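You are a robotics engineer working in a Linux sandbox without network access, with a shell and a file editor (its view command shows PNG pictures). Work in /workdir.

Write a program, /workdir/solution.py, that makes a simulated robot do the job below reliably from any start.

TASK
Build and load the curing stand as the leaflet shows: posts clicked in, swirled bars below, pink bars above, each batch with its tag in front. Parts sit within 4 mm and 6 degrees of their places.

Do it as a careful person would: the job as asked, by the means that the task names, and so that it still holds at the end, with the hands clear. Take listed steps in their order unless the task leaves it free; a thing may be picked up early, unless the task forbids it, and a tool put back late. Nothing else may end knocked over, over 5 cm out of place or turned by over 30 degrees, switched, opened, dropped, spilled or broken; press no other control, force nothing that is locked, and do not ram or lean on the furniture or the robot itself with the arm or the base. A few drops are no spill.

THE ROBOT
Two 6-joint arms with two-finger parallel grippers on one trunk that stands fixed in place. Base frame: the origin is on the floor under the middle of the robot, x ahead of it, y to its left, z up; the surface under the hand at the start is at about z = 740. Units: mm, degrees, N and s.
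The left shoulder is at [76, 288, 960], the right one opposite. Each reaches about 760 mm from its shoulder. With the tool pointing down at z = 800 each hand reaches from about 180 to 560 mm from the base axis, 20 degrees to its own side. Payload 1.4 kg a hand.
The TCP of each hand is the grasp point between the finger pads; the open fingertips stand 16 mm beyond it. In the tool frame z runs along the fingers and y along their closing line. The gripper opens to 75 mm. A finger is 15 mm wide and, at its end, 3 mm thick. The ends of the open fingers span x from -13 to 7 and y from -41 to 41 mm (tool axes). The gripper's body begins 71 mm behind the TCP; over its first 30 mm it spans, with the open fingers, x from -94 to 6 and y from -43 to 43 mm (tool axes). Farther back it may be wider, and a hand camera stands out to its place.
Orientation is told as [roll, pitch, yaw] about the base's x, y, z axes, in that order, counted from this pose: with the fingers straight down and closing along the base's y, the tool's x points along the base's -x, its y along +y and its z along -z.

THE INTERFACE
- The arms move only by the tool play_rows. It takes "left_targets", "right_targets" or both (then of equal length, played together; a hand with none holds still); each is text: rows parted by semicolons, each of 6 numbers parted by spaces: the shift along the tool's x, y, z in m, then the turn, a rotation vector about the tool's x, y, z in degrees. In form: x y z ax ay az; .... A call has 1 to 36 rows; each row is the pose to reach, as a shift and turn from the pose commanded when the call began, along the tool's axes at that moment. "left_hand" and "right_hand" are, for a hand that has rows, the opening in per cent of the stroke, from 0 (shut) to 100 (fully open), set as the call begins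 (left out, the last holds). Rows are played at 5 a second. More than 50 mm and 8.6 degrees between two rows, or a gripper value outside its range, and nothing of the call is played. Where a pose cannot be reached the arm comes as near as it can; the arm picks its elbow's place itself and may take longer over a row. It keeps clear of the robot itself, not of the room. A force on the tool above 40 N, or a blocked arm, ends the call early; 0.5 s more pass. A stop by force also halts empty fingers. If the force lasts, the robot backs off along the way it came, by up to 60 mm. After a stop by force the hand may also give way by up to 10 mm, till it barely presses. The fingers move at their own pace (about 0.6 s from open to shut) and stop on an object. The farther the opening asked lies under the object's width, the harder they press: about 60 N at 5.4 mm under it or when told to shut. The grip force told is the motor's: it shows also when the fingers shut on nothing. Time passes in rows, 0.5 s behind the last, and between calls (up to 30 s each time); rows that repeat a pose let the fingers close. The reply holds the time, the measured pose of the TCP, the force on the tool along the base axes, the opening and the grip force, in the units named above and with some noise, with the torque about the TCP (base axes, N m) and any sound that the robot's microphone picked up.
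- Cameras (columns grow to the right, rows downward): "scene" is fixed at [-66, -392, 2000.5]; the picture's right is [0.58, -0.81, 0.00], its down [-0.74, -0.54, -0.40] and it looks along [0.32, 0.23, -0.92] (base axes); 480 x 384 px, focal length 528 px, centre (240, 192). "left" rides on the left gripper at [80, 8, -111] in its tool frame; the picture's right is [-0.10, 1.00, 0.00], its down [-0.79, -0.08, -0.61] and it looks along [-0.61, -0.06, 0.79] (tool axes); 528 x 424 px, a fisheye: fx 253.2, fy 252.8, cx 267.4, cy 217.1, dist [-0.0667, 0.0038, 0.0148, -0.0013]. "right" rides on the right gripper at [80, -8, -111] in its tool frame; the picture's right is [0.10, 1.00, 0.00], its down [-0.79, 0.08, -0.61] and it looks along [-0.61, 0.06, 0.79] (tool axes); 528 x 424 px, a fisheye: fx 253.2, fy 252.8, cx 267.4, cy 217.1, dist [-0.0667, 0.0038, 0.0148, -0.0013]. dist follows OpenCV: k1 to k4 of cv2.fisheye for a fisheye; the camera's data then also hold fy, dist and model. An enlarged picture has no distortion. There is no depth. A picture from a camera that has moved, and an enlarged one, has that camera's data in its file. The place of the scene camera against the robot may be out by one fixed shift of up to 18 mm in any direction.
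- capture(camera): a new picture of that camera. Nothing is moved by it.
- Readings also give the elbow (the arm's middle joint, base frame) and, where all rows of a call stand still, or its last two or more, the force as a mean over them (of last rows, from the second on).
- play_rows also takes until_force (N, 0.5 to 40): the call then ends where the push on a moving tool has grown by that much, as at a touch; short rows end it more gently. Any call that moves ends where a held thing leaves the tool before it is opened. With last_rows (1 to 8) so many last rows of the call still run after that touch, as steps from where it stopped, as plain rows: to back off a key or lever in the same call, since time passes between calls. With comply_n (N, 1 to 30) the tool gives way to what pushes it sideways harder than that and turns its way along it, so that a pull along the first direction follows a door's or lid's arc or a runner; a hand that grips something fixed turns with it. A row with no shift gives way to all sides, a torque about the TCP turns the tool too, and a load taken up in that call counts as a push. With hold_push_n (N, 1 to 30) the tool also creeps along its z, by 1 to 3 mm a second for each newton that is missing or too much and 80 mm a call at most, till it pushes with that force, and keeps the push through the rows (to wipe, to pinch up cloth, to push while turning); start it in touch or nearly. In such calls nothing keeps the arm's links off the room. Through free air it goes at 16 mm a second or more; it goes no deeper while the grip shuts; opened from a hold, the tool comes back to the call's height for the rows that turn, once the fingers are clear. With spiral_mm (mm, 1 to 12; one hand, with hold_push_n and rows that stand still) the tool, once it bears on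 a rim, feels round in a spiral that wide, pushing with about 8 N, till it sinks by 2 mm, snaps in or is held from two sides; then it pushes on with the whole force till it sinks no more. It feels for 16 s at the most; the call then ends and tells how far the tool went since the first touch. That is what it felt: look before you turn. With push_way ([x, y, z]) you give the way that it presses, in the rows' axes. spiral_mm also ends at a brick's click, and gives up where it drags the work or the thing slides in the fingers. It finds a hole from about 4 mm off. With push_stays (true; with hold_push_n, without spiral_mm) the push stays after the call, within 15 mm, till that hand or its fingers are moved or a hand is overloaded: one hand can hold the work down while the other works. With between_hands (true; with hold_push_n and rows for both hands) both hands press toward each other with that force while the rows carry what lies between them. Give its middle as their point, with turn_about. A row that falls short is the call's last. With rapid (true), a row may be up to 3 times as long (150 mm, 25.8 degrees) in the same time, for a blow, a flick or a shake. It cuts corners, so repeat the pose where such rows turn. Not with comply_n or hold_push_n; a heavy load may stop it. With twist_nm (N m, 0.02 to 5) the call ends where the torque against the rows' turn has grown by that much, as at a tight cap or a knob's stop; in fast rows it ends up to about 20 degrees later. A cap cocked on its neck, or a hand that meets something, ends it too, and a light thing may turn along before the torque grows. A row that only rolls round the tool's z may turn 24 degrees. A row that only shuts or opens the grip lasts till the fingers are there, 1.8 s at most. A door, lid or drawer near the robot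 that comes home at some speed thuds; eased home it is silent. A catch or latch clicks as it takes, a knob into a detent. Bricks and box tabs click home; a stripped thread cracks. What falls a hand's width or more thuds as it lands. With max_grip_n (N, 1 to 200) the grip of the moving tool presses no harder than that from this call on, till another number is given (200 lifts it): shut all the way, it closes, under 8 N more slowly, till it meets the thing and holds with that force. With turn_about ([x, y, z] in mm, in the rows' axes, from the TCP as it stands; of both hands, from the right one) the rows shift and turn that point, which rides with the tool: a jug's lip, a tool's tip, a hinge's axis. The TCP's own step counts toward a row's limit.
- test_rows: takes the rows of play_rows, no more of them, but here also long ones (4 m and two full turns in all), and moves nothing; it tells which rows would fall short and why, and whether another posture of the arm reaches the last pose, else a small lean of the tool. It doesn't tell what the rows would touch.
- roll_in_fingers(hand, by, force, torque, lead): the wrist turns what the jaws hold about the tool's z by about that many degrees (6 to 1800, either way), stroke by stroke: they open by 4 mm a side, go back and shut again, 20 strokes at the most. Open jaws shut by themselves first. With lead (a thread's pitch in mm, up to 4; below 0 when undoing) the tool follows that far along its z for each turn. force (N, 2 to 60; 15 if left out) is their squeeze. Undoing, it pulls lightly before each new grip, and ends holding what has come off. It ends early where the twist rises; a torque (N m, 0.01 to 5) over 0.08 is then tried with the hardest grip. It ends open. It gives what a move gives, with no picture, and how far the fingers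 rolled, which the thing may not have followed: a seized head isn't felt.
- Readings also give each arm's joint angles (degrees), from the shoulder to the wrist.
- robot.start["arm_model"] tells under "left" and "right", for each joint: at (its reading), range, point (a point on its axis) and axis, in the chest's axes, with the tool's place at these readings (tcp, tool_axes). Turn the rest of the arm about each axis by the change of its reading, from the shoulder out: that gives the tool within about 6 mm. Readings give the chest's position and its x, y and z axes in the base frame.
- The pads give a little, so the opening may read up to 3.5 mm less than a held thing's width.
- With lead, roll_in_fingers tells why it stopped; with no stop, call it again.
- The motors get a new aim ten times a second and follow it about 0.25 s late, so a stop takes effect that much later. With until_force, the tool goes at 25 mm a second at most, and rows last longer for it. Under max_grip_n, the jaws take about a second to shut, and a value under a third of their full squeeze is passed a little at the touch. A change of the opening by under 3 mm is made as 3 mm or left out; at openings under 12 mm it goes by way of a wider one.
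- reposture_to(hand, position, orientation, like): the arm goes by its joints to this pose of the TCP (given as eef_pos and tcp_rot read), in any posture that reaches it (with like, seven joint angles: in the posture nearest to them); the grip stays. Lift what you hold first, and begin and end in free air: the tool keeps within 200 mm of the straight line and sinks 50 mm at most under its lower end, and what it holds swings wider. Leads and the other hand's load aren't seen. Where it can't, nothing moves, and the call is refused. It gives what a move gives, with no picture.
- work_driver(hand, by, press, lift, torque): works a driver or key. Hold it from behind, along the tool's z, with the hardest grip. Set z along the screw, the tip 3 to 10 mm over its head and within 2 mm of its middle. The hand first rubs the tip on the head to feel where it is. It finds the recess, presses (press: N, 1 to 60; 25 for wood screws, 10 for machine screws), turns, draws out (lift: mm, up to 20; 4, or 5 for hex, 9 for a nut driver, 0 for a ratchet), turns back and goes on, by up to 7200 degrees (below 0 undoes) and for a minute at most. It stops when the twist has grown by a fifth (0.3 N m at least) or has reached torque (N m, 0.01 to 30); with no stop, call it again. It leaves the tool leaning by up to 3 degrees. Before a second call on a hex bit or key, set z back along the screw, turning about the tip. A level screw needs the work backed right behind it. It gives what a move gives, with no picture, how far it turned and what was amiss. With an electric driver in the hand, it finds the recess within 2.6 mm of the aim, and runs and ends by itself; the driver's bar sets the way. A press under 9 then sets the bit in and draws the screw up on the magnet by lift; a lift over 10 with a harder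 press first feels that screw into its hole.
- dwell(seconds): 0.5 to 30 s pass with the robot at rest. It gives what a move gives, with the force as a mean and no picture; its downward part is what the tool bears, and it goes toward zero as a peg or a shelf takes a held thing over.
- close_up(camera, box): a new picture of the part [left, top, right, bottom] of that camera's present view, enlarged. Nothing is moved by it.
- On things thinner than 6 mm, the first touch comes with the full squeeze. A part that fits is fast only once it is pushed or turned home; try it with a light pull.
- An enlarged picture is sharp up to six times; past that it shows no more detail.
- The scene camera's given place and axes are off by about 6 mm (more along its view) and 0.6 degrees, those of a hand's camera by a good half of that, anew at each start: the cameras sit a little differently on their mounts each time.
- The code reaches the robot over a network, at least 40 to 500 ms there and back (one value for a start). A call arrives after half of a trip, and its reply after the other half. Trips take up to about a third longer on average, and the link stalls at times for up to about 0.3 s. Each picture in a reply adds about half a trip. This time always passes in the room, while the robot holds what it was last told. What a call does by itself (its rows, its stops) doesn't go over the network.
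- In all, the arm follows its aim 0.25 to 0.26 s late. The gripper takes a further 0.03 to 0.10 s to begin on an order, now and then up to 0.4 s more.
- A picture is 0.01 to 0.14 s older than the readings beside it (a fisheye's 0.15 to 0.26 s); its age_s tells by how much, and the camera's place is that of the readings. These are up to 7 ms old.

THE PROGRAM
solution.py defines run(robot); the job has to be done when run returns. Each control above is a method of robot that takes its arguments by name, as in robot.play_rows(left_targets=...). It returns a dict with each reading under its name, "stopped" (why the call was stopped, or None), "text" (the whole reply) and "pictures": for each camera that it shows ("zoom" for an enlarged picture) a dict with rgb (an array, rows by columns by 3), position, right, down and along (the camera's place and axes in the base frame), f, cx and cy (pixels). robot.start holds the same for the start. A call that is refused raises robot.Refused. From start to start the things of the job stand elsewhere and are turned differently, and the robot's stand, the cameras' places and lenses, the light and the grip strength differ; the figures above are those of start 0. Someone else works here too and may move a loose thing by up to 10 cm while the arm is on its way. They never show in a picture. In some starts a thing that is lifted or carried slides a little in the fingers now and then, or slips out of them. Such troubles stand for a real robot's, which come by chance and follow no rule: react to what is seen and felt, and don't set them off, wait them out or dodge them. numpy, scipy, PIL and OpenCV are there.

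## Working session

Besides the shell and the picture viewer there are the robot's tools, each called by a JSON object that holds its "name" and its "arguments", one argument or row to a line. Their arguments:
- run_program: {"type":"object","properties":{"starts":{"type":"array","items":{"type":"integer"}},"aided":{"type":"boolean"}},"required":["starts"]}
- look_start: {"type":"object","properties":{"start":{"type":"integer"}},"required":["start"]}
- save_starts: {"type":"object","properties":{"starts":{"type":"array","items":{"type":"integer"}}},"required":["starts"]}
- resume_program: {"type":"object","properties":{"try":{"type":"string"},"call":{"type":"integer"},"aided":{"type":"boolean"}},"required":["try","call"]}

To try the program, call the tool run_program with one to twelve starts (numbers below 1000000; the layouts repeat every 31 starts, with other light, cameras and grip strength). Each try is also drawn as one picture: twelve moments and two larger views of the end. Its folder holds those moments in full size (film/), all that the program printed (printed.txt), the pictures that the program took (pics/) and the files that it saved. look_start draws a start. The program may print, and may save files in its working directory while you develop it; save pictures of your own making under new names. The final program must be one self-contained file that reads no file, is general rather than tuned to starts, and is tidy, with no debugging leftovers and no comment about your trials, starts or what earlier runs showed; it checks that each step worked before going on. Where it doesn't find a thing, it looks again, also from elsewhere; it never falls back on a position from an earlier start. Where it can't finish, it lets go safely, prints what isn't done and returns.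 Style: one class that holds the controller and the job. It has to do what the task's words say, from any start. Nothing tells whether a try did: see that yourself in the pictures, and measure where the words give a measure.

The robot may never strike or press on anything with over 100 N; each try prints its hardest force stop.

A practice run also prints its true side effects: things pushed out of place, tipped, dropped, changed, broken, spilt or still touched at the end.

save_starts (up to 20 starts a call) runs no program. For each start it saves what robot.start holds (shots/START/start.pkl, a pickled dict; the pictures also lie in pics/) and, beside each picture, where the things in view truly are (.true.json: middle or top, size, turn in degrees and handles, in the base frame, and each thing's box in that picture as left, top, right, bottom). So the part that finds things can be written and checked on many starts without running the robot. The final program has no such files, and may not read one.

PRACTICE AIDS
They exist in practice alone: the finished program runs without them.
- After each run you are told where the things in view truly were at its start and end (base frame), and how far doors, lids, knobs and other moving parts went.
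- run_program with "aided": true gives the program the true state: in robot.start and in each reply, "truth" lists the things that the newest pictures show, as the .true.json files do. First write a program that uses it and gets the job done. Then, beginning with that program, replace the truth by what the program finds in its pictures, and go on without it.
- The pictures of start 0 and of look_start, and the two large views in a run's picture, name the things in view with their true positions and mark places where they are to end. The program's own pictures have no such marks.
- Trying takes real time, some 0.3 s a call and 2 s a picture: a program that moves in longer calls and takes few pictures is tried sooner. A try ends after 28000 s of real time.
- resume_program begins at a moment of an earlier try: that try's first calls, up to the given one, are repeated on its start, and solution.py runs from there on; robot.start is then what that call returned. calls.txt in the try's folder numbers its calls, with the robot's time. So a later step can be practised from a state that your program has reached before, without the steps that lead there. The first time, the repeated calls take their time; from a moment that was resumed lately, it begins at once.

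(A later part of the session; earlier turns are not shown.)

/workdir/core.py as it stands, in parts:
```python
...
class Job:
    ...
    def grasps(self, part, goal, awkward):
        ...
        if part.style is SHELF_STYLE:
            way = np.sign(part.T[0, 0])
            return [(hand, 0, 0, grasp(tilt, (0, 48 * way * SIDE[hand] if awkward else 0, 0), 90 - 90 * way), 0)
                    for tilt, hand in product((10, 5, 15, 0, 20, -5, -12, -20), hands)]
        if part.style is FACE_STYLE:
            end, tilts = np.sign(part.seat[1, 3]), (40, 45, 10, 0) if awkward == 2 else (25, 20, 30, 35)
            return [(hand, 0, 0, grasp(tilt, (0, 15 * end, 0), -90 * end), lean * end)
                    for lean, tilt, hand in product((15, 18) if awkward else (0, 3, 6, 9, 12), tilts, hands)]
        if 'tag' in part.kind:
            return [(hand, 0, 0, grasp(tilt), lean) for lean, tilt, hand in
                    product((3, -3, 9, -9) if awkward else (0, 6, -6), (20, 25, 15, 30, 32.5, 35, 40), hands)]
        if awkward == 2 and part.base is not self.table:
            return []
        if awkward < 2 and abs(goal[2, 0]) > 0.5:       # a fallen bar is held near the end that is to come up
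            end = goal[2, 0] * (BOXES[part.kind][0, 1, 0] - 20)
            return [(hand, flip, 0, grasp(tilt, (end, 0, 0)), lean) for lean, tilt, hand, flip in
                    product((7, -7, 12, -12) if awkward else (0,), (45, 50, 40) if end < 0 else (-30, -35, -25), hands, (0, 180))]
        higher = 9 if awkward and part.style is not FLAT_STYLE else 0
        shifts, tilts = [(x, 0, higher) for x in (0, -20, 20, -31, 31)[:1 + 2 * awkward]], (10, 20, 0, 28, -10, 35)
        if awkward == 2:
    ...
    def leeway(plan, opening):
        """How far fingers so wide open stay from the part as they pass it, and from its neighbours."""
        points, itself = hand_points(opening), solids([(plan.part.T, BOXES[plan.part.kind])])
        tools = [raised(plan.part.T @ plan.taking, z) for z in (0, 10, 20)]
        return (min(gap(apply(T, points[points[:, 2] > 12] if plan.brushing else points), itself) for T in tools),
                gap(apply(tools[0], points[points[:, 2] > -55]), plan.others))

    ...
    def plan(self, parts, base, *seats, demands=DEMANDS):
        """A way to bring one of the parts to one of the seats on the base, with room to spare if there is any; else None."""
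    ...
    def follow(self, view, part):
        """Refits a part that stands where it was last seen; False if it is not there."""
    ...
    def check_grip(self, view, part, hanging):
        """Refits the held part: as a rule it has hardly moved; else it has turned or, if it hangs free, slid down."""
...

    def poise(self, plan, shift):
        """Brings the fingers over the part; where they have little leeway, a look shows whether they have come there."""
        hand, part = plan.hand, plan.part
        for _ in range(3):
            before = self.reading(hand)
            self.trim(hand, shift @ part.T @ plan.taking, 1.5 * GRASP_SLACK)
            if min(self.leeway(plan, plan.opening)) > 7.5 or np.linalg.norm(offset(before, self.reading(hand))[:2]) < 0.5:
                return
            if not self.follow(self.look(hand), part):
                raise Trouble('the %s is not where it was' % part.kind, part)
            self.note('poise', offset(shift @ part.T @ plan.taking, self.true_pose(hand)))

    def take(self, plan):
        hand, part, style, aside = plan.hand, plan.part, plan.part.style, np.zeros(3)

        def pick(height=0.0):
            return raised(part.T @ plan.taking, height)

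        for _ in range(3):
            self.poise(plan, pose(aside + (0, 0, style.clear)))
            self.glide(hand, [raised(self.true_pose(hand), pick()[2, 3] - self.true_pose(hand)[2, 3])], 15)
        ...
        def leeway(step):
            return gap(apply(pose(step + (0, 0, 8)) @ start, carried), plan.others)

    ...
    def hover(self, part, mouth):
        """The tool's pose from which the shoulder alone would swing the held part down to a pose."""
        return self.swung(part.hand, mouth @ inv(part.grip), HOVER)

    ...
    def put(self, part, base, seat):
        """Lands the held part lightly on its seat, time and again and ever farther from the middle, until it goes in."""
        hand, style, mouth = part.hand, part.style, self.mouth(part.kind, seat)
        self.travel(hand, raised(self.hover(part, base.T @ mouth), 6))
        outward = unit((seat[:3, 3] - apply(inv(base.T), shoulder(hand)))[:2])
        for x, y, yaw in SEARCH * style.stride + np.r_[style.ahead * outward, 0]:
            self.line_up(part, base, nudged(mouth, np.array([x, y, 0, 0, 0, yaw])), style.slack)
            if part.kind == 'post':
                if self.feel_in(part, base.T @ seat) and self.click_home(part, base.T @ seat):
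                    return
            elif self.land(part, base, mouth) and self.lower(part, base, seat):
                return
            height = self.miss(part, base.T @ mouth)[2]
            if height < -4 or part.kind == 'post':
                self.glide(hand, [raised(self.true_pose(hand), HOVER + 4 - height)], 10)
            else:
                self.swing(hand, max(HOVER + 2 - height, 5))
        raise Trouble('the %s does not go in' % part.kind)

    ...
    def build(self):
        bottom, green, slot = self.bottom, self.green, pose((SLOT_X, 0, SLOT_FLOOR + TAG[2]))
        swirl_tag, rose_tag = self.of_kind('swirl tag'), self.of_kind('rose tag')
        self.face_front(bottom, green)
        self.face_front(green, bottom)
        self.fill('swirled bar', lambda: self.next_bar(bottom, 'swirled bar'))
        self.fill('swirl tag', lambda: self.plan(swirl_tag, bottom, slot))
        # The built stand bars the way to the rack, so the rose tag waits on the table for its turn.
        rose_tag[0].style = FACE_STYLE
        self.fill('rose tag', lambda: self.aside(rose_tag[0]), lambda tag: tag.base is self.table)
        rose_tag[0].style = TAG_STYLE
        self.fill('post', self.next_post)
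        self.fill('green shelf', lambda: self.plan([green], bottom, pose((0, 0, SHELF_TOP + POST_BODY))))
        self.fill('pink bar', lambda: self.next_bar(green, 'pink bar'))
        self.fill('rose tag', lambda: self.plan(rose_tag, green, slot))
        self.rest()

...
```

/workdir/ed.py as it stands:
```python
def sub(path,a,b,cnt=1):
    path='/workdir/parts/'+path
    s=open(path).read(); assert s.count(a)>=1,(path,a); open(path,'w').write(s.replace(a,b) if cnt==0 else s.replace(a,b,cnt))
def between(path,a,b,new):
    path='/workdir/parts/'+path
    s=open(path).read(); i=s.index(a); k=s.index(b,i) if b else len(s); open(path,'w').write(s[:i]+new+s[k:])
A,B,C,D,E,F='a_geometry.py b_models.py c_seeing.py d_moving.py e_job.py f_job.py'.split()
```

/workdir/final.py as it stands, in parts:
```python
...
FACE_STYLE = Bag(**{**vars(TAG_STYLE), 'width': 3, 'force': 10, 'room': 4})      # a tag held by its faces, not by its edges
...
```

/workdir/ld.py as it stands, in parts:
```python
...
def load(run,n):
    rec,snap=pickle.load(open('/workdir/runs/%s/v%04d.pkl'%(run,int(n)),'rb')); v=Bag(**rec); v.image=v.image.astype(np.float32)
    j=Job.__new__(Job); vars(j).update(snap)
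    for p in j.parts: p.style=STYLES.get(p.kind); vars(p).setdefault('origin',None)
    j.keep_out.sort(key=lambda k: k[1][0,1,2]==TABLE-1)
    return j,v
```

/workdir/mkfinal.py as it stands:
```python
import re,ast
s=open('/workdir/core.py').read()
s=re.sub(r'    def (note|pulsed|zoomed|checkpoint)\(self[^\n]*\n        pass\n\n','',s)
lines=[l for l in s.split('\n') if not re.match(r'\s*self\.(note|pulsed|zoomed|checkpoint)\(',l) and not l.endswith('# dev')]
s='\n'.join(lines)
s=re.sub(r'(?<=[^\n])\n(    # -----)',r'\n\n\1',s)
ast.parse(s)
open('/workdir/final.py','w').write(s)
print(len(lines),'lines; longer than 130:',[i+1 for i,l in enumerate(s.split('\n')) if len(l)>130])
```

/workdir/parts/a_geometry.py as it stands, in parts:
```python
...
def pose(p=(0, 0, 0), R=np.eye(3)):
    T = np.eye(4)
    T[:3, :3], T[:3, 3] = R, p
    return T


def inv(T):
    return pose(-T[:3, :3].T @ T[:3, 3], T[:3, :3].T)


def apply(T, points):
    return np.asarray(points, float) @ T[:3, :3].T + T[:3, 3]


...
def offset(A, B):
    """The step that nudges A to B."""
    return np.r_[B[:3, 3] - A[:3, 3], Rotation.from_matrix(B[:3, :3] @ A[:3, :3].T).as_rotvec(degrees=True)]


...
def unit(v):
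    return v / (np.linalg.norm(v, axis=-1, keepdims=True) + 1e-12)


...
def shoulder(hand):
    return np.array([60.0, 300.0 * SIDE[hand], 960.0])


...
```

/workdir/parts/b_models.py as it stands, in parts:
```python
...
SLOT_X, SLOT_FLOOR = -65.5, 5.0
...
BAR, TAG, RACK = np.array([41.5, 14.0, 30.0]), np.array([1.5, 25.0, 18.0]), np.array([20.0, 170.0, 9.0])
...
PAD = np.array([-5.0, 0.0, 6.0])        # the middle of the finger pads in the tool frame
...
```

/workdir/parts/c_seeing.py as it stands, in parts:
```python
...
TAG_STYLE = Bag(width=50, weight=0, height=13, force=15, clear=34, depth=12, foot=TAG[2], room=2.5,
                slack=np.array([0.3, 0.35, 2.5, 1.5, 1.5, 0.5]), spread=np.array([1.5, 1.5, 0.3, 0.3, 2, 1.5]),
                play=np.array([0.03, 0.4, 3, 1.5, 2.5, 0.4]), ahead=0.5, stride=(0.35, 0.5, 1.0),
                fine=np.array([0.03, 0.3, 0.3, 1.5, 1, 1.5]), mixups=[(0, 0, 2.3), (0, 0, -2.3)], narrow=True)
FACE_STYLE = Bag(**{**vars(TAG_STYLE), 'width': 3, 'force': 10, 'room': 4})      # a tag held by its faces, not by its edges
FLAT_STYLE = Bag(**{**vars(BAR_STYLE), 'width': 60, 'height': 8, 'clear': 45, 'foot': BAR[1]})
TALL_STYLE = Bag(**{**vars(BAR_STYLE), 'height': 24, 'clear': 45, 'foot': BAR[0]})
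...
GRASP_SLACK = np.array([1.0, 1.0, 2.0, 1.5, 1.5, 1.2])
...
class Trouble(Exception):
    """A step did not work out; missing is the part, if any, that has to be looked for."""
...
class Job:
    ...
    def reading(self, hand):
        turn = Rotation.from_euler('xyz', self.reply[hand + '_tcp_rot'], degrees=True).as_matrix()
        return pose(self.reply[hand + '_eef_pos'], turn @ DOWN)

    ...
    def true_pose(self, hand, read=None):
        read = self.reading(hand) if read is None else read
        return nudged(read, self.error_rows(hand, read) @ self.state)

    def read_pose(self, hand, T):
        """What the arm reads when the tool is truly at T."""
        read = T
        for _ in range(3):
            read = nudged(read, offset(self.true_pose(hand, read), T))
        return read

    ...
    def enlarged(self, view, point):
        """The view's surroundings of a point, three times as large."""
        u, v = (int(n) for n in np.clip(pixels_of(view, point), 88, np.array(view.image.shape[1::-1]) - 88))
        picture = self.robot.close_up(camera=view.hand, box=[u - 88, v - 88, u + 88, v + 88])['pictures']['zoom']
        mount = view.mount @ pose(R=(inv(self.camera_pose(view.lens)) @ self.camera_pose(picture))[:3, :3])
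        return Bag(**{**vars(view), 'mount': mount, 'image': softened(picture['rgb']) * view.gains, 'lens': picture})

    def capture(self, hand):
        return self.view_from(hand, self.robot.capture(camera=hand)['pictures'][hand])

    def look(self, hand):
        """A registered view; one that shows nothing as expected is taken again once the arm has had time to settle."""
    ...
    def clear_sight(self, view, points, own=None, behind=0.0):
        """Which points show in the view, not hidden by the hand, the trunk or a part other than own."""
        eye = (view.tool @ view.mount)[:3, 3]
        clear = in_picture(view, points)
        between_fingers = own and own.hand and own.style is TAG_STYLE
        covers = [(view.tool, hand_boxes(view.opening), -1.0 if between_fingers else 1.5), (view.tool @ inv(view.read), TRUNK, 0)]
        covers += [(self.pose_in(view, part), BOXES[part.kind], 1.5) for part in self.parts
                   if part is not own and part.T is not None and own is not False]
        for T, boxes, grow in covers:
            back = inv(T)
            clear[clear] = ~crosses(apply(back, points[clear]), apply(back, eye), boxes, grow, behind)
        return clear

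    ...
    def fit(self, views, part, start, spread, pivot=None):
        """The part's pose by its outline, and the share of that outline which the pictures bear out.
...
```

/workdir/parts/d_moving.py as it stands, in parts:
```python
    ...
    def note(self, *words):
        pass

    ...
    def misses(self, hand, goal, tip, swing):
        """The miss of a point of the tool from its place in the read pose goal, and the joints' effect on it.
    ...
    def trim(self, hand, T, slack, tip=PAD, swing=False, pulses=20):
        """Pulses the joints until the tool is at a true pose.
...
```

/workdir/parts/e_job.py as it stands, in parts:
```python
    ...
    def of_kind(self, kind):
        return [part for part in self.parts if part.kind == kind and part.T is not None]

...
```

```bash
cd /workdir && cat > tpo.py <<'E'
import glob,re
import numpy as np
np.set_printoptions(precision=1,suppress=True,linewidth=200)
out=[]
for f in sorted(glob.glob('runs/0[5-6]*/log.txt')):
    if int(f[5:8])<57: continue
    cur=None; last=None
    for l in open(f):
        m=re.match(r'(\d+) \d+ plan (.*?) \d+ (\w+) turn',l)
        if m: cur=m[2]; last=None; stage=0
        if cur is None: continue
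        m=re.match(r'(\d+) \d+ trim \w+ .*?\[(.*?)\] st',l)
        if m: last=('trim',np.array(m[2].split(),float))
        m=re.match(r'(\d+) \d+ poise \[(.*?)\]',l)
        if m: last=('poise',np.array(m[2].split(),float))
        m=re.match(r'(\d+) \d+ glide',l)
        if m and last is not None:
            out.append((np.linalg.norm(last[1][:2]),f[5:-8],int(m[1]),cur,last)); cur=None
out.sort(key=lambda o:-o[0])
print(len(out))
for o in out[:25]: print('%.1f'%o[0],*o[1:4],o[4][0],o[4][1])
E
python3 tpo.py
```

```text
717
17.3 066_start201 243 swirl tag poise [-15.1   8.4  -2.   -0.2   0.6  -0.4]
7.8 058_start186 279 swirl tag poise [-7.4 -2.4  1.8  2.2 -6.1 -3.1]
6.4 066_start201 292 swirl tag poise [ 6.2 -1.6  2.1  0.4  3.8 -0.8]
2.8 061_start21 484 post poise [-1.5 -2.4 -2.  -0.9 -0.  -0.1]
2.8 064_start82 560 pink bar poise [-2.  -2.   2.6 -0.5 -0.3 -0.2]
2.1 061_start26 360 post trim [-1.5 -1.5  1.3  0.1  0.1  0. ]
2.1 064_start29 624 pink bar trim [ 1.5 -1.4  2.7  0.4  0.   0.2]
2.0 061_start22 59 swirled bar trim [ 1.5 -1.4  1.3 -0.  -0.3 -0.5]
2.0 058_start172 445 post poise [ 0.3  2.  -1.9  0.2  0.1  0.1]
2.0 064_start189 642 pink bar trim [ 1.4  1.4  2.3  0.  -0.1 -0. ]
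1.9 058_start174 327 post trim [ 1.3 -1.4 -1.4 -0.2 -0.2 -0.2]
1.9 064_start82 306 rose tag trim [-1.3  1.4  0.1  0.5 -0.7 -0.6]
1.9 061_start23 248 rose tag trim [-1.2  1.5 -2.5 -0.5  0.1  0.3]
1.9 058_start187 764 pink bar trim [-1.1 -1.4 -0.8 -0.1 -0.4 -0.4]
1.8 058_start172 110 swirled bar trim [ 1.4  1.2  2.4  0.  -0.6  0.3]
1.8 061_start26 28 swirled bar trim [ 1.5  1.1  0.5  0.1 -0.2  0.1]
1.8 058_start173 92 swirled bar trim [-1.3 -1.3 -0.7  0.1 -0.  -0.1]
1.8 064_start53 496 post trim [-1.2 -1.4 -2.7 -0.5  0.5 -0.1]
1.8 058_start169 491 green shelf trim [ 1.4 -1.1  1.2 -0.3 -0.4  0.4]
1.8 064_start20 669 pink bar trim [-1.1 -1.4 -1.8 -0.2  0.6 -0.2]
1.8 066_start201 553 post trim [ 1.3  1.2 -0.5  0.  -0.1  0.1]
1.8 061_start30 205 swirl tag trim [-1.2  1.3 -2.5  0.1 -0.   0.3]
1.8 058_start186 118 swirled bar trim [ 1.1  1.4  2.3 -0.1 -0.2  0. ]
1.7 064_start189 617 pink bar trim [-1.1  1.3 -1.3  0.1  0.3  0.2]
1.7 061_start27 89 swirled bar trim [ 1.2  1.3  1.2  0.1 -0.3  0.3]
```

```bash
cd /workdir && cat ld.py fb.py | head -60; sed -n 1,200p dev.py
```

```text
import sys,pickle; sys.path.insert(0,'/workdir')
import numpy as np,cv2,core
from core import *
np.set_printoptions(precision=2,suppress=True,linewidth=200)
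def load(run,n):
    rec,snap=pickle.load(open('/workdir/runs/%s/v%04d.pkl'%(run,int(n)),'rb')); v=Bag(**rec); v.image=v.image.astype(np.float32)
    j=Job.__new__(Job); vars(j).update(snap)
    for p in j.parts: p.style=STYLES.get(p.kind); vars(p).setdefault('origin',None)
    j.keep_out.sort(key=lambda k: k[1][0,1,2]==TABLE-1)
    return j,v
import sys,pickle,time; sys.path.insert(0,'/workdir')
from ld import *
def ck(p):
    j=Job.__new__(Job); vars(j).update(pickle.load(open('/workdir/runs/'+p+'.pkl','rb'))); [(vars(p).setdefault('failed',[]),vars(p).setdefault('origin',None),setattr(p,'style',STYLES.get(p.kind))) for p in j.parts]; j.keep_out.sort(key=lambda k: k[1][0,1,2]==TABLE-1); return j
if __name__=='__main__':
  for p,kind in (('039_start99/ck0664_trouble','pink bar'),('039_start95/ck0164_swirled_bar','swirled bar')):
    j=ck(p); log=[]; j.note=lambda *w: log.append(w)
    bar=[b for b in j.of_kind(kind) if not b.done][0]; T0=bar.T.copy(); print(p,T0[:3,3],heading(T0))
    for h in SIDE: print(h,offset(j.read_pose(h,pose(T0[:3,3],DOWN)),pose(T0[:3,3],DOWN)))
    for yaw in (-110,-90,-70):
        out=[]
        for x in (173,177,181,186):
            j.set_at(bar,j.table,pose((x,*T0[1:3,3]),rz(yaw))); t=time.time()
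            pl=j.next_bar(j.green if kind=='pink bar' else j.bottom,kind)
            w=log[-1] if pl else None
            out.append('%d:'%x+('%s t%.0f l%d %s o%d s%.1f'%(w[3][0],w[8],w[10],w[12].round(),w[14],w[16]) if pl else 'NONE')+' (%.0fs)'%(time.time()-t))
        print(yaw,' | '.join(out),flush=True)
"""development wrapper: logs, overlays, checkpoints"""
import pickle,glob,time,os,traceback
import numpy as np
np.set_printoptions(precision=2,suppress=True,linewidth=220)
import core
from core import *
LOG=open('log.txt','w')
class Proxy:
    def __init__(s,r): s._r=r; s.n=0; s.start=r.start; s.Refused=r.Refused; s.truth=None
    def __getattr__(s,k):
        f=getattr(s._r,k)
        def g(**kw):
            s.n+=1; r=f(**kw)
            if 'truth' in r: s.truth=r['truth']
            return r
        return g
def fmt(x):
    if isinstance(x,dict): return ' '.join(f'{k[0]}{fmt(v)}' for k,v in x.items())
    if isinstance(x,(float,np.floating)): return '%.2f'%x
    if isinstance(x,(np.ndarray,list,tuple)):
        try: return '['+' '.join('%.1f'%v if abs(v)>=3 else '%.2f'%v for v in np.ravel(x))+']'
        except Exception: return str(x)
    return str(x)
def draw(j,v,sc=2,extra=()):
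    im=np.clip(v.image[:,:,::-1],0,255).astype(np.uint8); im=cv2.resize(im,None,fx=sc,fy=sc,interpolation=cv2.INTER_CUBIC)
    for p,T in [(p,j.pose_in(v,p)) for p in j.parts if p.T is not None]+list(extra):
        rows=j.showing(v,p,T)
        if not len(rows): continue
        w=borne_out(j.scan(v,rows,T,2)[0])
        for u,ww in zip(pixels_of(v,apply(T,rows[:,:3])),w):
            x,y=((u+.5)*sc).astype(int); im[max(y-1,0):y+1,max(x-1,0):x+1]=(255,0,0) if ww>.4 else (0,0,255)
    return im
class Dev(Job):
    def __init__(s,robot):
        s.pend=None; s.rec=[]
        super().__init__(Proxy(robot))
    def note(s,*w): print(s.robot.n,'%.0f'%s.reply['t'],*[fmt(x) for x in w],file=LOG,flush=True)
    def flush(s):
        if s.pend is not None:
            v,n=s.pend; s.pend=None
            cv2.imwrite('o%04d.jpg'%n,draw(s,v))
            rec=dict(vars(v)); rec['lens']={k:x for k,x in v.lens.items() if k!='rgb'}; rec['image']=np.clip(v.image,0,255).astype(np.uint8)
            pickle.dump((rec,s.snapshot()),open('v%04d.pkl'%n,'wb'))
    def view_from(s,h,pic):
        s.flush(); v=super().view_from(h,pic); s.pend=(v,s.robot.n); return v
    def play(s,*a,**k):
        s.flush(); return super().play(*a,**k)
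    def register(s,v,g=None,least=0.3):
        pre=s.true_pose(v.hand,v.read); super().register(v,g,least); s.note('look',v.hand,v.tool[:3,3],'jump',offset(pre,v.tool),v.support)
    def snapshot(s):
        d={k:v for k,v in vars(s).items() if k not in('robot','pend','rec')}; d['reply']={k:v for k,v in s.reply.items() if k!='pictures'}; return d
    def checkpoint(s,name):
        s.flush(); pickle.dump(s.snapshot(),open('ck%04d_%s.pkl'%(s.robot.n,name),'wb')); s.note('CHECKPOINT',name)
    @classmethod
    def restore(cls,robot,path):
        s=cls.__new__(cls); vars(s).update(pickle.load(open(path,'rb'))); s.pend=None; s.robot=Proxy(robot); s.defaults(); s.robot.n=int(os.path.basename(path)[2:6]); return s
    def zoomed(s,v,part,T,base,under):
        im=np.clip(v.image[:,:,::-1],0,255).astype(np.uint8).copy()
        for p,X in ((part,T),(base,under))[:2-(base is s.table)]:
            rows=s.showing(v,p,X)
            if len(rows):
                for u,w in zip(pixels_of(v,apply(X,rows[:,:3])),borne_out(s.scan(v,rows,X,2)[0])): im[int(u[1]+.5),int(u[0]+.5)]=(255,255,0) if w>.4 else (0,0,255)
        cv2.imwrite('z%04d.png'%s.robot.n,im)
        rec=dict(vars(v)); rec['lens']={k:x for k,x in v.lens.items() if k!='rgb'}; rec['image']=np.clip(v.image,0,255).astype(np.uint8); rec['partT']=T; rec['under']=under
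        pickle.dump((rec,s.snapshot()),open('v%04d.pkl'%s.robot.n,'wb'))
    def pulsed(s,h,q,step,pulse): s.note('  pulse',step,s.angles(h)-q)
    def defaults(s):
        for p in s.parts: vars(p).setdefault('failed',[]); vars(p).setdefault('origin',None); p.style=STYLES.get(p.kind)
        for k,v in dict(aim_doubt={hand: 4*LOST_AIM for hand in SIDE},stickiness={hand: np.array([0.15, 0.05, 0, 0, 0, 0]) for hand in SIDE}).items():
            if not hasattr(s,k): setattr(s,k,v)
def guarded(j,f):
    try: f()
    except Exception: traceback.print_exc(file=LOG); LOG.flush(); print(traceback.format_exc().split('\n')[-2][-150:])
    j.flush(); j.checkpoint('end')
_d=Dev.defaults
def defaults(s):
    _d(s); s.keep_out.sort(key=lambda k: k[1][0,1,2]==TABLE-1)
    for p in s.parts: p.origin=p.origin or (s.table,pose((0,0,30)))
Dev.defaults=defaults
```

```bash
cd /workdir && cat > taim.py <<'E'
from fb import *
import glob,re
acc=[]
for f in sorted(glob.glob('runs/0[4-6]*/log.txt'))[int(sys.argv[1])::2]:
    run=f[5:-8]
    if int(run[:3])<51: continue
    cur=None
    for l in open(f):
        m=re.match(r'(\d+) \d+ plan (.*?) \d+ (\w+) turn .*? tilt (\S+) lean (\S+) at (\[.*?\]) open (\d+)',l)
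        if m: cur=dict(n=int(m[1]),kind=m[2],hand=m[3],k=0,tilt=float(m[4]),first=None) if int(m[7])>50 and 'tag' in m[2] else None
        if not cur: continue
        m=re.match(r'(\d+) \d+ close ',l)
        if m: cur['last']=int(m[1]); cur['first']=cur['first'] or int(m[1])
        m=re.match(r'(\d+) \d+ miss ',l)
        if m: cur['hover']=cur['last']; cur['fresh']=True
        m=re.match(r'(\d+) \d+ in \[(.*?)\] seen \[(.*?)\]',l)
        if m:
            seen=np.array(m[3].split(),float)
            if not cur['fresh']:
                if acc and acc[-1][0]==run: acc[-1][4]=seen[2]
                continue
            cur['fresh']=False; cur['k']+=1
            if cur['k']>6: continue
            try: jh,ch=load(run,cur['hover']); j1,c1=load(run,cur['first'])
            except Exception: continue
            tag=jh.of_kind(cur['kind'])[0]; h=cur['hand']
            mouth=ch.under@jh.mouth(cur['kind'],pose((SLOT_X,0,SLOT_FLOOR+TAG[2])))
            def aimed(T):
                tag.grip=inv(ch.tool)@T; tip=apply(tag.grip,(0,0,-18))
                miss=jh.misses(h,jh.read_pose(h,jh.hover(tag,mouth)),tip,True)[0]
                return np.r_[-miss[:3]@mouth[:3,:3],-miss[3:]]
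            B,s=jh.fit([ch],tag,ch.partT,np.array([2,.3,2,1.5,1.5,1.5]),apply(ch.tool,PAD))
            t1=j1.of_kind(cur['kind'])[0]
            B1,s1=j1.fit([c1],t1,c1.partT,np.array([2,.3,2,1.5,1.5,1.5]),apply(c1.tool,PAD))
            B2,s2=jh.fit([ch],tag,ch.tool@inv(c1.tool)@B1,np.array([.03,.3,.3,1.5,1,1.5]),apply(ch.tool,PAD))
            acc.append([run,cur['kind'],h,cur['k'],seen[2],aimed(ch.partT),aimed(B),s,aimed(B2),s2])
pickle.dump(acc,open('v/aim%s.pkl'%sys.argv[1],'wb'))
E
(python3 taim.py 0 & python3 taim.py 1; wait); cat > taim2.py <<'E'
import pickle,numpy as np
acc=pickle.load(open('v/aim0.pkl','rb'))+pickle.load(open('v/aim1.pkl','rb'))
for kind in ('swirl tag','rose tag'):
  for first in (True,False):
    a=[r for r in acc if r[1]==kind and (r[3]==1)==first]; ok=np.array([r[4]<-3 for r in a]); print(kind,'first' if first else 'later',len(a),ok.mean())
    for name,i in (('fixed',5),('free',6),('free1',8)):
        x=np.array([r[i][0] for r in a]); e=np.arange(-1,2.01,.25)
        print('  %-6s'%name,' '.join('%.2f:%d/%d'%(lo,ok[(x>=lo)&(x<lo+.25)].sum(),((x>=lo)&(x<lo+.25)).sum()) for lo in e), 'out %d/%d'%(ok[(x<-1)|(x>2.25)].sum(),((x<-1)|(x>2.25)).sum()))
E
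python3 taim2.py
```

```text
swirl tag first 47 0.6170212765957447
  fixed  -1.00:0/0 -0.75:0/1 -0.50:0/0 -0.25:1/2 0.00:6/12 0.25:16/23 0.50:5/8 0.75:0/0 1.00:1/1 1.25:0/0 1.50:0/0 1.75:0/0 2.00:0/0 out 0/0
  free   -1.00:2/7 -0.75:4/7 -0.50:4/5 -0.25:7/8 0.00:9/9 0.25:1/1 0.50:1/2 0.75:0/0 1.00:0/1 1.25:0/0 1.50:0/0 1.75:0/0 2.00:0/0 out 1/7
  free1  -1.00:3/7 -0.75:2/4 -0.50:5/7 -0.25:9/10 0.00:7/7 0.25:2/3 0.50:0/0 0.75:0/0 1.00:0/1 1.25:0/0 1.50:0/0 1.75:0/0 2.00:0/0 out 1/8
swirl tag later 35 0.5428571428571428
  fixed  -1.00:0/0 -0.75:0/0 -0.50:0/1 -0.25:0/0 0.00:2/5 0.25:3/5 0.50:7/13 0.75:5/7 1.00:2/2 1.25:0/1 1.50:0/0 1.75:0/0 2.00:0/0 out 0/1
  free   -1.00:1/1 -0.75:1/2 -0.50:0/0 -0.25:3/4 0.00:4/5 0.25:6/6 0.50:1/1 0.75:3/4 1.00:0/1 1.25:0/2 1.50:0/4 1.75:0/1 2.00:0/0 out 0/4
  free1  -1.00:0/0 -0.75:1/1 -0.50:0/1 -0.25:2/2 0.00:3/4 0.25:2/3 0.50:7/8 0.75:1/1 1.00:1/1 1.25:0/2 1.50:0/2 1.75:1/2 2.00:0/0 out 1/8
rose tag first 45 0.6666666666666666
  fixed  -1.00:0/0 -0.75:1/1 -0.50:1/1 -0.25:0/0 0.00:8/12 0.25:14/22 0.50:6/8 0.75:0/0 1.00:0/0 1.25:0/0 1.50:0/0 1.75:0/0 2.00:0/0 out 0/1
  free   -1.00:2/5 -0.75:2/4 -0.50:6/7 -0.25:9/12 0.00:3/4 0.25:1/1 0.50:2/3 0.75:1/1 1.00:0/0 1.25:0/0 1.50:0/0 1.75:0/0 2.00:0/0 out 4/8
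  free1  -1.00:0/4 -0.75:1/2 -0.50:7/8 -0.25:9/11 0.00:4/6 0.25:2/2 0.50:2/2 0.75:0/1 1.00:0/0 1.25:0/0 1.50:0/0 1.75:0/0 2.00:0/0 out 5/9
rose tag later 27 0.48148148148148145
  fixed  -1.00:0/0 -0.75:0/0 -0.50:0/0 -0.25:3/5 0.00:2/4 0.25:1/4 0.50:4/6 0.75:3/7 1.00:0/0 1.25:0/0 1.50:0/0 1.75:0/0 2.00:0/0 out 0/1
  free   -1.00:0/0 -0.75:1/3 -0.50:0/1 -0.25:3/5 0.00:4/5 0.25:2/4 0.50:1/1 0.75:2/2 1.00:0/0 1.25:0/1 1.50:0/1 1.75:0/1 2.00:0/0 out 0/3
  free1  -1.00:0/0 -0.75:1/2 -0.50:0/0 -0.25:3/3 0.00:2/3 0.25:5/5 0.50:0/0 0.75:1/1 1.00:1/1 1.25:0/1 1.50:0/1 1.75:0/0 2.00:0/2 out 0/8
```

```bash
cd /workdir && cat > tga.py <<'E'
from fb import *
import glob,re
np.set_printoptions(precision=1,suppress=True,linewidth=200)
S=np.array([2,.3,2,1.5,1.5,1.5])
for f in sorted(glob.glob('runs/0[4-6]*/log.txt'))[int(sys.argv[1])::2]:
    run=f[5:-8]
    if int(run[:3])<51: continue
    cur=None
    for l in open(f):
        m=re.match(r'(\d+) \d+ plan (.*?) \d+ (\w+) turn .*? tilt (\S+) lean (\S+) at (\[.*?\]) open (\d+)',l)
        if m: cur=dict(kind=m[2]) if int(m[7])>50 and 'tag' in m[2] else None
        if not cur: continue
        m=re.match(r'(\d+) \d+ close ',l)
        if m:
            try: j,c=load(run,int(m[1]))
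            except Exception: cur=None; continue
            t=j.of_kind(cur['kind'])[0]; pad=apply(c.tool,PAD); cur=None
            B,s=j.fit([c],t,c.partT,S,pad); start=c.tool@t.grip
            fits=[j.fit([c],t,start@pose((0,0,z)),S,pad) for z in (0,2.3,-2.3)]
            foot=lambda T: apply(inv(B)@T,(0,0,-18))
            d=[foot(T)-foot(B) for T,_ in fits]
            if max(abs(d[0]))>0.25 or s<0.8 or abs((foot(c.partT)-foot(B))[0])>1.5: print(run,t.kind,'fixed',foot(c.partT)-foot(B),'%.2f'%s,'|',*['%s %.2f'%(dd,ss) for dd,(_,ss) in zip(d,fits)])
E
(python3 tga.py 0 & python3 tga.py 1; wait)
```

```text
051_start139 swirl tag fixed [-0.6  0.1  0.6] 0.79 | [ 0.2  0.1 -0.2] 0.79 [ 0.1  0.1 -0.1] 0.79 [ 0.3  0.1 -0.3] 0.78
058_start187 swirl tag fixed [ 1.6  0.3 -1.5] 0.96 | [ 0. -0. -0.] 0.96 [-0.1 -0.   0. ] 0.95 [ 0.1 -0.  -0.1] 0.96
051_start158 swirl tag fixed [ 0.8 -0.5 -0.9] 0.88 | [ 0.5 -0.3 -0.5] 0.87 [ 0.5 -0.3 -0.6] 0.85 [ 1.6 -0.8 -1.7] 0.85
051_start158 rose tag fixed [ 0.2  0.2 -0.1] 0.67 | [-0.2  0.1  0.2] 0.67 [-0.5  0.2  0.5] 0.68 [ 0.2  0.1 -0.1] 0.67
058_start186 swirl tag fixed [ 1.2 -0.2 -0.6] 0.67 | [ 1.  -0.1 -0.4] 0.77 [-0.3  0.   0.2] 0.68 [ 1.  -0.1 -0.4] 0.76
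061_start21 rose tag fixed [ 1.6  0.6 -1.5] 0.93 | [-0.4 -0.1  0.4] 0.90 [-0.4 -0.1  0.4] 0.90 [-0.1 -0.   0.1] 0.92
066_start201 swirl tag fixed [-1.1 -0.2  0.5] 0.88 | [ 0.4 -0.  -0.1] 0.83 [ 0. -0.  0.] 0.87 [ 0.4 -0.  -0.1] 0.83
066_start201 rose tag fixed [ 0.6 -0.2 -0.9] 0.79 | [-0.3  0.   0.4] 0.78 [-3.1  0.8  4.2] 0.90 [ 0.1 -0.1 -0.1] 0.78
```

```bash
cd /workdir && cp -r parts parts_bak16 && cat > e42.py <<'E'
from ed import *
sub(C,"spread=np.array([1.5, 1.5, 0.3, 0.3, 2, 1.5]),\n                play=np.array([0.03, 0.4, 3, 1.5, 2.5, 0.4]), ahead=0.5,",
      "spread=np.array([1.5, 1.5, 0.3, 0.3, 0.5, 1.5]),\n                play=np.array([0.03, 0.4, 3, 1.5, 2.5, 0.4]), ahead=0.45,")
sub(C,"FLAT_STYLE = ","PARKED_STYLE = Bag(**{**vars(TAG_STYLE), 'spread': np.array([1.5, 1.5, 2, 0.3, 0.5, 1.5])})      # a tag far from any landmark\nFLAT_STYLE = ")
sub(C,"own.style is TAG_STYLE","own.style in (TAG_STYLE, PARKED_STYLE)")
sub(F,"rose_tag[0].style = TAG_STYLE","rose_tag[0].style = PARKED_STYLE")
between(F,"    def poise(","    def take(",'''    def poise(self, plan, shift):
        """Brings the fingers over the part; where they have little leeway, a look shows whether they have come there."""
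        hand, part = plan.hand, plan.part
        for _ in range(3):
            before = self.reading(hand)
            self.trim(hand, shift @ part.T @ plan.taking, 1.5 * GRASP_SLACK)
            if min(self.leeway(plan, plan.opening)) > 7.5 or np.linalg.norm(offset(before, self.reading(hand))[:2]) < 0.5:
                break
            if not self.follow(self.look(hand), part):
                raise Trouble('the %s is not where it was' % part.kind, part)
            self.note('poise', offset(shift @ part.T @ plan.taking, self.true_pose(hand)))
        if np.linalg.norm(offset(shift @ part.T @ plan.taking, self.true_pose(hand))[:2]) > 5:
            part.failed.append(plan.taking)
            raise Trouble('the hand does not come to rest over the %s' % part.kind, part)

''')
sub(F,"    def zoomed(",'''    def gauge(self, tag):
        """Measures where a tag sits across the fingers, which its pick leaves in more doubt than the slot allows."""
        view = self.capture(tag.hand)
        self.check_grip(view, tag, True)
        close, start, pad = self.enlarged(view, self.foot(tag)), view.tool @ tag.grip, apply(view.tool, PAD)
        fits = [self.fit([close], tag, start @ pose(shift), (2, 0.3, 2, 1.5, 1.5, 1.5), pad)
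                for shift in [(0, 0, 0)] + tag.style.mixups]
        T, support = max(fits, key=lambda fit: fit[1])
        self.note('gauge', offset(start, T), support)
        if support > 0.8:
            tag.grip = inv(view.tool) @ T

    def zoomed(''')
sub(F,"        outward = unit((seat[:3, 3] - apply(inv(base.T), shoulder(hand)))[:2])\n","        if 'tag' in part.kind:\n            self.gauge(part)\n        outward = unit((seat[:3, 3] - apply(inv(base.T), shoulder(hand)))[:2])\n")
E
python3 e42.py && grep -n "class Bag\|Bag =\|SimpleNamespace" parts/*.py; grep -n "TAG_STYLE" parts/*.py
```

```text
parts/a_geometry.py:12:from types import SimpleNamespace as Bag
parts/c_seeing.py:29:TAG_STYLE = Bag(width=50, weight=0, height=13, force=15, clear=34, depth=12, foot=TAG[2], room=2.5,
parts/c_seeing.py:33:FACE_STYLE = Bag(**{**vars(TAG_STYLE), 'width': 3, 'force': 10, 'room': 4})      # a tag held by its faces, not by its edges
parts/c_seeing.py:34:PARKED_STYLE = Bag(**{**vars(TAG_STYLE), 'spread': np.array([1.5, 1.5, 2, 0.3, 0.5, 1.5])})      # a tag far from any landmark
parts/c_seeing.py:45:          'swirl tag': TAG_STYLE, 'rose tag': TAG_STYLE, 'post': POST_STYLE,
parts/c_seeing.py:208:        between_fingers = own and own.hand and own.style in (TAG_STYLE, PARKED_STYLE)
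```

```bash
cd /workdir && python3 - <<'E'
from ed import *
sub(C,"own.style in (TAG_STYLE, PARKED_STYLE)","'tag' in own.kind and own.style is not FACE_STYLE")
E
sh build.sh && python3 mkfinal.py && awk 'length>130{print FILENAME": "FNR": "length}' final.py; cat parts/e_job.py; cat whole.py; cat sm.sh
```

```text
1991 lines; longer than 130: []
    # ------------------------------------------------------------ finding the parts

    def look_from(self, hand, place, yaw=0.0, tilt=0.0, opening=None):
        """A view from a place, or from the nearest one toward the resting place that the arm reaches."""
        T = pose(place, tool_turn(yaw, tilt))
        for _ in range(40):
            if self.reaches(hand, T, 8):
                break
            T = nudged(T, np.r_[8 * unit((REST[hand][:3, 3] - T[:3, 3]) * [1, 1, 0]), 0, 0, 0])
        self.travel(hand, T, opening)
        return self.capture(hand)

    def survey_shelves(self, hand):
        """Finds the shelves as if their holders were in front, and says of each how much it looks otherwise."""
        first = self.view_from(hand, self.robot.start['pictures'][hand])
        first.opening = self.robot.start[hand + '_opening']
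        middle = 0.0 if self.bottom.T is None else self.bottom.T[1, 3]
        for x, y in ((340, 50), (320, -70), (320, 160), (400, 50), (270, 50)):
            view = self.look_from(hand, (x, middle + y * SIDE[hand], 985), opening=75)
            if self.calibrate([first, view]) > 0.7:
                self.adopt(view, self.find_shelves(view))
                if view.support.get('bottom shelf', 0) > 0.7 and self.green.T is not None:
                    return np.array([self.holder_side(view, shelf) for shelf in (self.bottom, self.green)])
        raise Trouble('the shelves were not found')

    def survey_rack(self, hand):
        for x, y in ((45, 70), (20, 0), (60, 130)):
            view = self.look_from(hand, (*apply(self.bottom.T, (x, y * SIDE[hand], 0))[:2], 915), tilt=22)
            self.register(view, least=0.7)
            if 'bottom shelf' not in view.support:
                self.adopt(view, self.find_shelves(view))
            if view.support.get('bottom shelf', 0) >= 0.7:
                if self.rack.T is None and (guess := self.find_rack(view)):
                    self.adopt(view, guess)
                if self.rack.T is not None:
                    return view
        raise Trouble('the rack was not found')

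    def survey_bars(self, kind, hand):
        """Looks along the table on the hand's side, and further afield while bars are missing."""
        bars, views = [part for part in self.parts if plain(part.kind) == kind and not part.done], []
        for bar in bars:
            bar.T = bar.stripes = None
        for y, xs in ((215, (70, -60, -180)), (310, (-150, -30, 70)), (120, (100, -30, -160))):
            for x in xs:
                place = self.bottom.T[:2, 3] + (x, y * SIDE[hand])
                views.append(self.look_from(hand, (*place, 915 if y > 200 else 960), -80 * SIDE[hand], opening=75))
                self.register(views[-1])
            for wanted in [kind] + ['flat ' + kind] * (len(views) > 3):
                start = pose((410, self.bottom.T[1, 3] + (y + 35) * SIDE[hand], TABLE + STYLES[wanted].foot))
                core, spread = BOXES[wanted][0, 1] - 3, 2.5 * LYING * [1, 1, 1, 1, 1, 5]
                for support, seen, T in self.candidates(views, wanted, start, (270, 150), spread) if bars else ():
                    if bars and seen == wanted and not self.occupied(apply(T, lattice(-core, core, 12))):
                        self.note('bar', wanted, support, T[:2, 3], heading(T))
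                        self.rename(bars[-1], wanted)
                        self.set_at(bars.pop(), self.table, T)
            if not bars:
                return
        raise Trouble('a %s was not found' % kind, bars[0])

    def views_round(self, hand, place, distance):
        """Views toward a place and round it, from farther off or leaning where there is no room or reach above it."""
        bearing = np.degrees(np.arctan2(*(place - shoulder(hand))[1::-1]))
        for x, y, turn in ((0, 0, 0), (0, 70, -45), (0, -70, 45), (70, 0, 0), (-70, 0, 0)):
            tools = (pose(place + (x, y, 0), tool_turn(bearing + turn, tilt)) @ pose((0, 0, -distance - more))
                     for more, tilt in product((0, 40, 80), (0, -10, 10, -20, 20, 30, 40, 50)))
            tool = next((T for T in tools if self.reaches(hand, T)
                         and self.clearance(hand, T, hand_points(75), self.obstacles()) > 18), None)
            if tool is not None:
                self.travel(hand, tool, None if self.held(hand) else 75)
                yield self.look(hand)

    def refind_mark(self, mark, hand):
        """Looks for a shelf or the rack that has been moved or has fallen."""
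        others = [other.T[:3, 3] for other in self.marks if other is not mark]
        levels = [TABLE + (RACK[2] if mark is self.rack else 0)]
        if mark is self.green and mark.T[2, 3] > TABLE + POST_BODY:
            levels.append(TABLE + SHELF_TOP + POST_BODY)
        for view in self.views_round(hand, mark.T[:3, 3], 235):
            so_far = view.support.get(mark.kind, 0)
            if so_far < 0.92:
                starts = [pose((*mark.T[:2, 3], z), rz(heading(mark.T))) for z in levels]
                trials = [T for start in starts
                          for T in self.search([view], mark.kind, start, (200, 140), np.arange(-45, 46, 3), 14)]
                fits = [(*self.fit([view], mark, T, [4, 4, 3, 1.5, 1.5, 1.5]), T[2, 3]) for T in trials
                        if np.linalg.norm(others - T[:3, 3], axis=1).min() > 70]
                T, support, z = max(fits, key=lambda fit: fit[1] * len(self.showing(view, mark, fit[0])) ** 0.5,
                                    default=(None, 0, 0))
                self.note('refind', mark.kind, support, None if T is None else offset(mark.T, T))
                if support > max(so_far + 0.07, 0.5):
                    mark.T = pose((*T[:2, 3], z), rz(heading(T)))
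                    self.doubt(mark, 50 * LYING, afresh=True)
                    self.carry_along()
                    self.register(view, {mark.kind: T})
            if view.support.get(mark.kind, 0) >= 0.75:
                return
        raise Trouble('the %s was not found again' % mark.kind)

    def refind_part(self, part, hand):
        """Looks for a part that has been moved or has fallen: where it was, on the table, on the shelves and propped up."""
        if part.base is self.rack and len(part.failed) < 2:
            return self.refind_mark(self.rack, hand)
        last, views, name, loose = part.T, [], plain(part.kind), (2.5, 2.5, 4, 6, 4, 2.5)
        home, seat = (part.base, part.seat) if part.base else part.origin
        part.T = part.stripes = None
        kinds = [posture + name for posture in POSTURES] if name in SOAPS else [name] * (name != 'post')
        grounds = [(kind, self.table, TABLE, (2.5, 2.5, 0.01, 0.01, 1, 2.5)) for kind in kinds]
        if name in SOAPS:
            grounds += [(kind, shelf, shelf.T[2, 3] + z, loose)
                        for shelf in (self.bottom, self.green) for kind, z in zip(kinds, (12, SHELF_TOP))]
            grounds += [(kind, self.table, TABLE + 9, (4, 4, 5, 10, 10, 4)) for kind in kinds]
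        for view in self.views_round(hand, np.r_[last[:2, 3], TABLE + part.style.foot], 160):
            views.append(view)
            if len(views) < 3:
                continue
            fits = [self.fit(views, part, raised(home.T @ seat, z), loose) for z in (0, 6)]
            found = [(support * (name == 'post' or sunk(part.kind, T) < 4), part.kind, home, T) for T, support in fits]
            for wanted, base, z, spread in grounds:
                if max(item[0] for item in found) < 0.9:
                    start = pose((*last[:2, 3], z + STYLES[wanted].foot), rz(heading(last)))
                    found += [(support - 0.06 * (z > TABLE), kind, base, T)
                              for support, kind, T in self.candidates(views, wanted, start, (150, 150), spread)
                              if kind == wanted and (base is self.table or over_shelf(base.T, T))]
            support, kind, base, T = max(found, key=lambda item: item[0])
            self.note('refound', kind, support, T[:3, 3], heading(T), [(f[1], round(float(f[0]), 2)) for f in found])
            if support > PROOF[name] + 0.05:
                self.rename(part, kind)
                return self.set_at(part, base, T)
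        if name not in SOAPS:
            raise Trouble('the %s was not found again' % name)
        self.survey_bars(name, 'left' if name == BATCH['left'] else 'right')

    @staticmethod
    def rename(part, kind):
        if kind != part.kind:
            part.kind, part.style, part.failed = kind, STYLES[kind], []

    def of_kind(self, kind):
        return [part for part in self.parts if part.kind == kind and part.T is not None]

    @staticmethod
    def set_in(part, base, seat):
        part.T, part.base, part.seat = base.T @ seat, base, seat

    def set_at(self, part, base, T):
        self.set_in(part, base, inv(base.T) @ T)

    def survey(self):
        backward, rack_views = 0, []
        self.rest()
        for hand in ('left', 'right'):
            backward += self.survey_shelves(hand)
            rack_views.append(self.survey_rack(hand))
            if hand == 'left':
                self.pin_table()
                for y in RACK_POSTS:
                    self.set_in(self.new_part('post'), self.rack, pose((0, y, RACK[2] - 2)))
            for _ in POCKETS:
                self.new_part(BATCH[hand])
            self.survey_bars(BATCH[hand], hand)
        seats = [pose((0, y, 15)) for y in RACK_TAGS]
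        face = lattice((-1.5, -20, 0), (-1.5, 20, 16), 4)
        seats.sort(key=lambda seat: np.median(self.colours(rack_views, self.rack.T @ seat, face) @ PINK[:3]))
        for kind, seat in zip(('swirl tag', 'rose tag'), seats):
            self.set_in(self.new_part(kind), self.rack, seat)
        self.note('holder', backward)
        for shelf, vote in zip((self.bottom, self.green), backward):
            shelf.T = shelf.T @ pose(R=rz(180 * (vote > 0.3)))
        self.fence()

    def fence(self):
        """Keeps the hands off the leaflet, which leans back behind all the parts, and off the next workplace."""
        foot = max(self.rack.T[0, 3] + 50, *(part.T[0, 3] + 15 for part in self.parts))
        leaflet = pose((foot, self.bottom.T[1, 3], TABLE), ry(30)), np.array([((0, -300, 40), (60, 300, 330))], float)
        next_door = pose(self.bottom.T[:3, 3]), np.array([((-260, -700, 0), (200, -415, 70))], float)
        self.keep_out[:0] = [leaflet, next_door]

import sys; sys.path.insert(0,'/workdir')
from dev import *
def run(robot):
    j=Dev(robot); guarded(j,j.work)
#!/bin/sh
grep -E "plan|refound|refind|TROUBLE|STOP|set down|drawn|BLOCKED|GIVEUP|Error" $1/log.txt | grep -v snap | cut -c1-${W:-130}
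```

```bash
cd /workdir && grep -H "slipped out" runs/*/log.txt | cut -c1-110; cp whole.py solution.py
```

```text
runs/030_start5/log.txt:483 1107 TROUBLE the post slipped out
runs/030_start5/log.txt:    raise Trouble('the %s slipped out' % part.kind, part)
runs/030_start5/log.txt:core.Trouble: the post slipped out
runs/031_start34/log.txt:193 319 TROUBLE the swirled bar slipped out
runs/036_start66/log.txt:116 219 TROUBLE the swirled bar slipped out
runs/039_start101/log.txt:519 902 TROUBLE the pink bar slipped out
runs/039_start99/log.txt:62 163 TROUBLE the swirled bar slipped out
runs/042_start16/log.txt:536 1036 TROUBLE the pink bar slipped out
runs/042_start18/log.txt:196 400 TROUBLE the swirl tag slipped out
runs/044_start43/log.txt:144 290 TROUBLE the swirled bar slipped out
runs/044_start45/log.txt:41 106 TROUBLE the swirled bar slipped out
runs/049_start133/log.txt:186 420 TROUBLE the swirled bar slipped out
runs/049_start133/log.txt:615 1373 TROUBLE the pink bar slipped out
runs/051_start139/log.txt:726 1164 TROUBLE the pink bar slipped out
runs/058_start165/log.txt:184 361 TROUBLE the swirled bar slipped out
runs/058_start166/log.txt:38 119 TROUBLE the swirled bar slipped out
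runs/058_start166/log.txt:752 1604 TROUBLE the pink bar slipped out
runs/058_start166/log.txt:769 1678 TROUBLE the pink bar slipped out
runs/058_start170/log.txt:253 477 TROUBLE the swirl tag slipped out
runs/061_start21/log.txt:93 206 TROUBLE the swirled bar slipped out
runs/061_start21/log.txt:241 511 TROUBLE the swirled bar slipped out
runs/061_start24/log.txt:548 1018 TROUBLE the pink bar slipped out
runs/061_start25/log.txt:79 175 TROUBLE the swirled bar slipped out
runs/064_start191/log.txt:35 98 TROUBLE the swirled bar slipped out
runs/064_start191/log.txt:527 952 TROUBLE the pink bar slipped out
runs/064_start25/log.txt:37 114 TROUBLE the swirled bar slipped out
runs/064_start29/log.txt:587 1102 TROUBLE the pink bar slipped out
```

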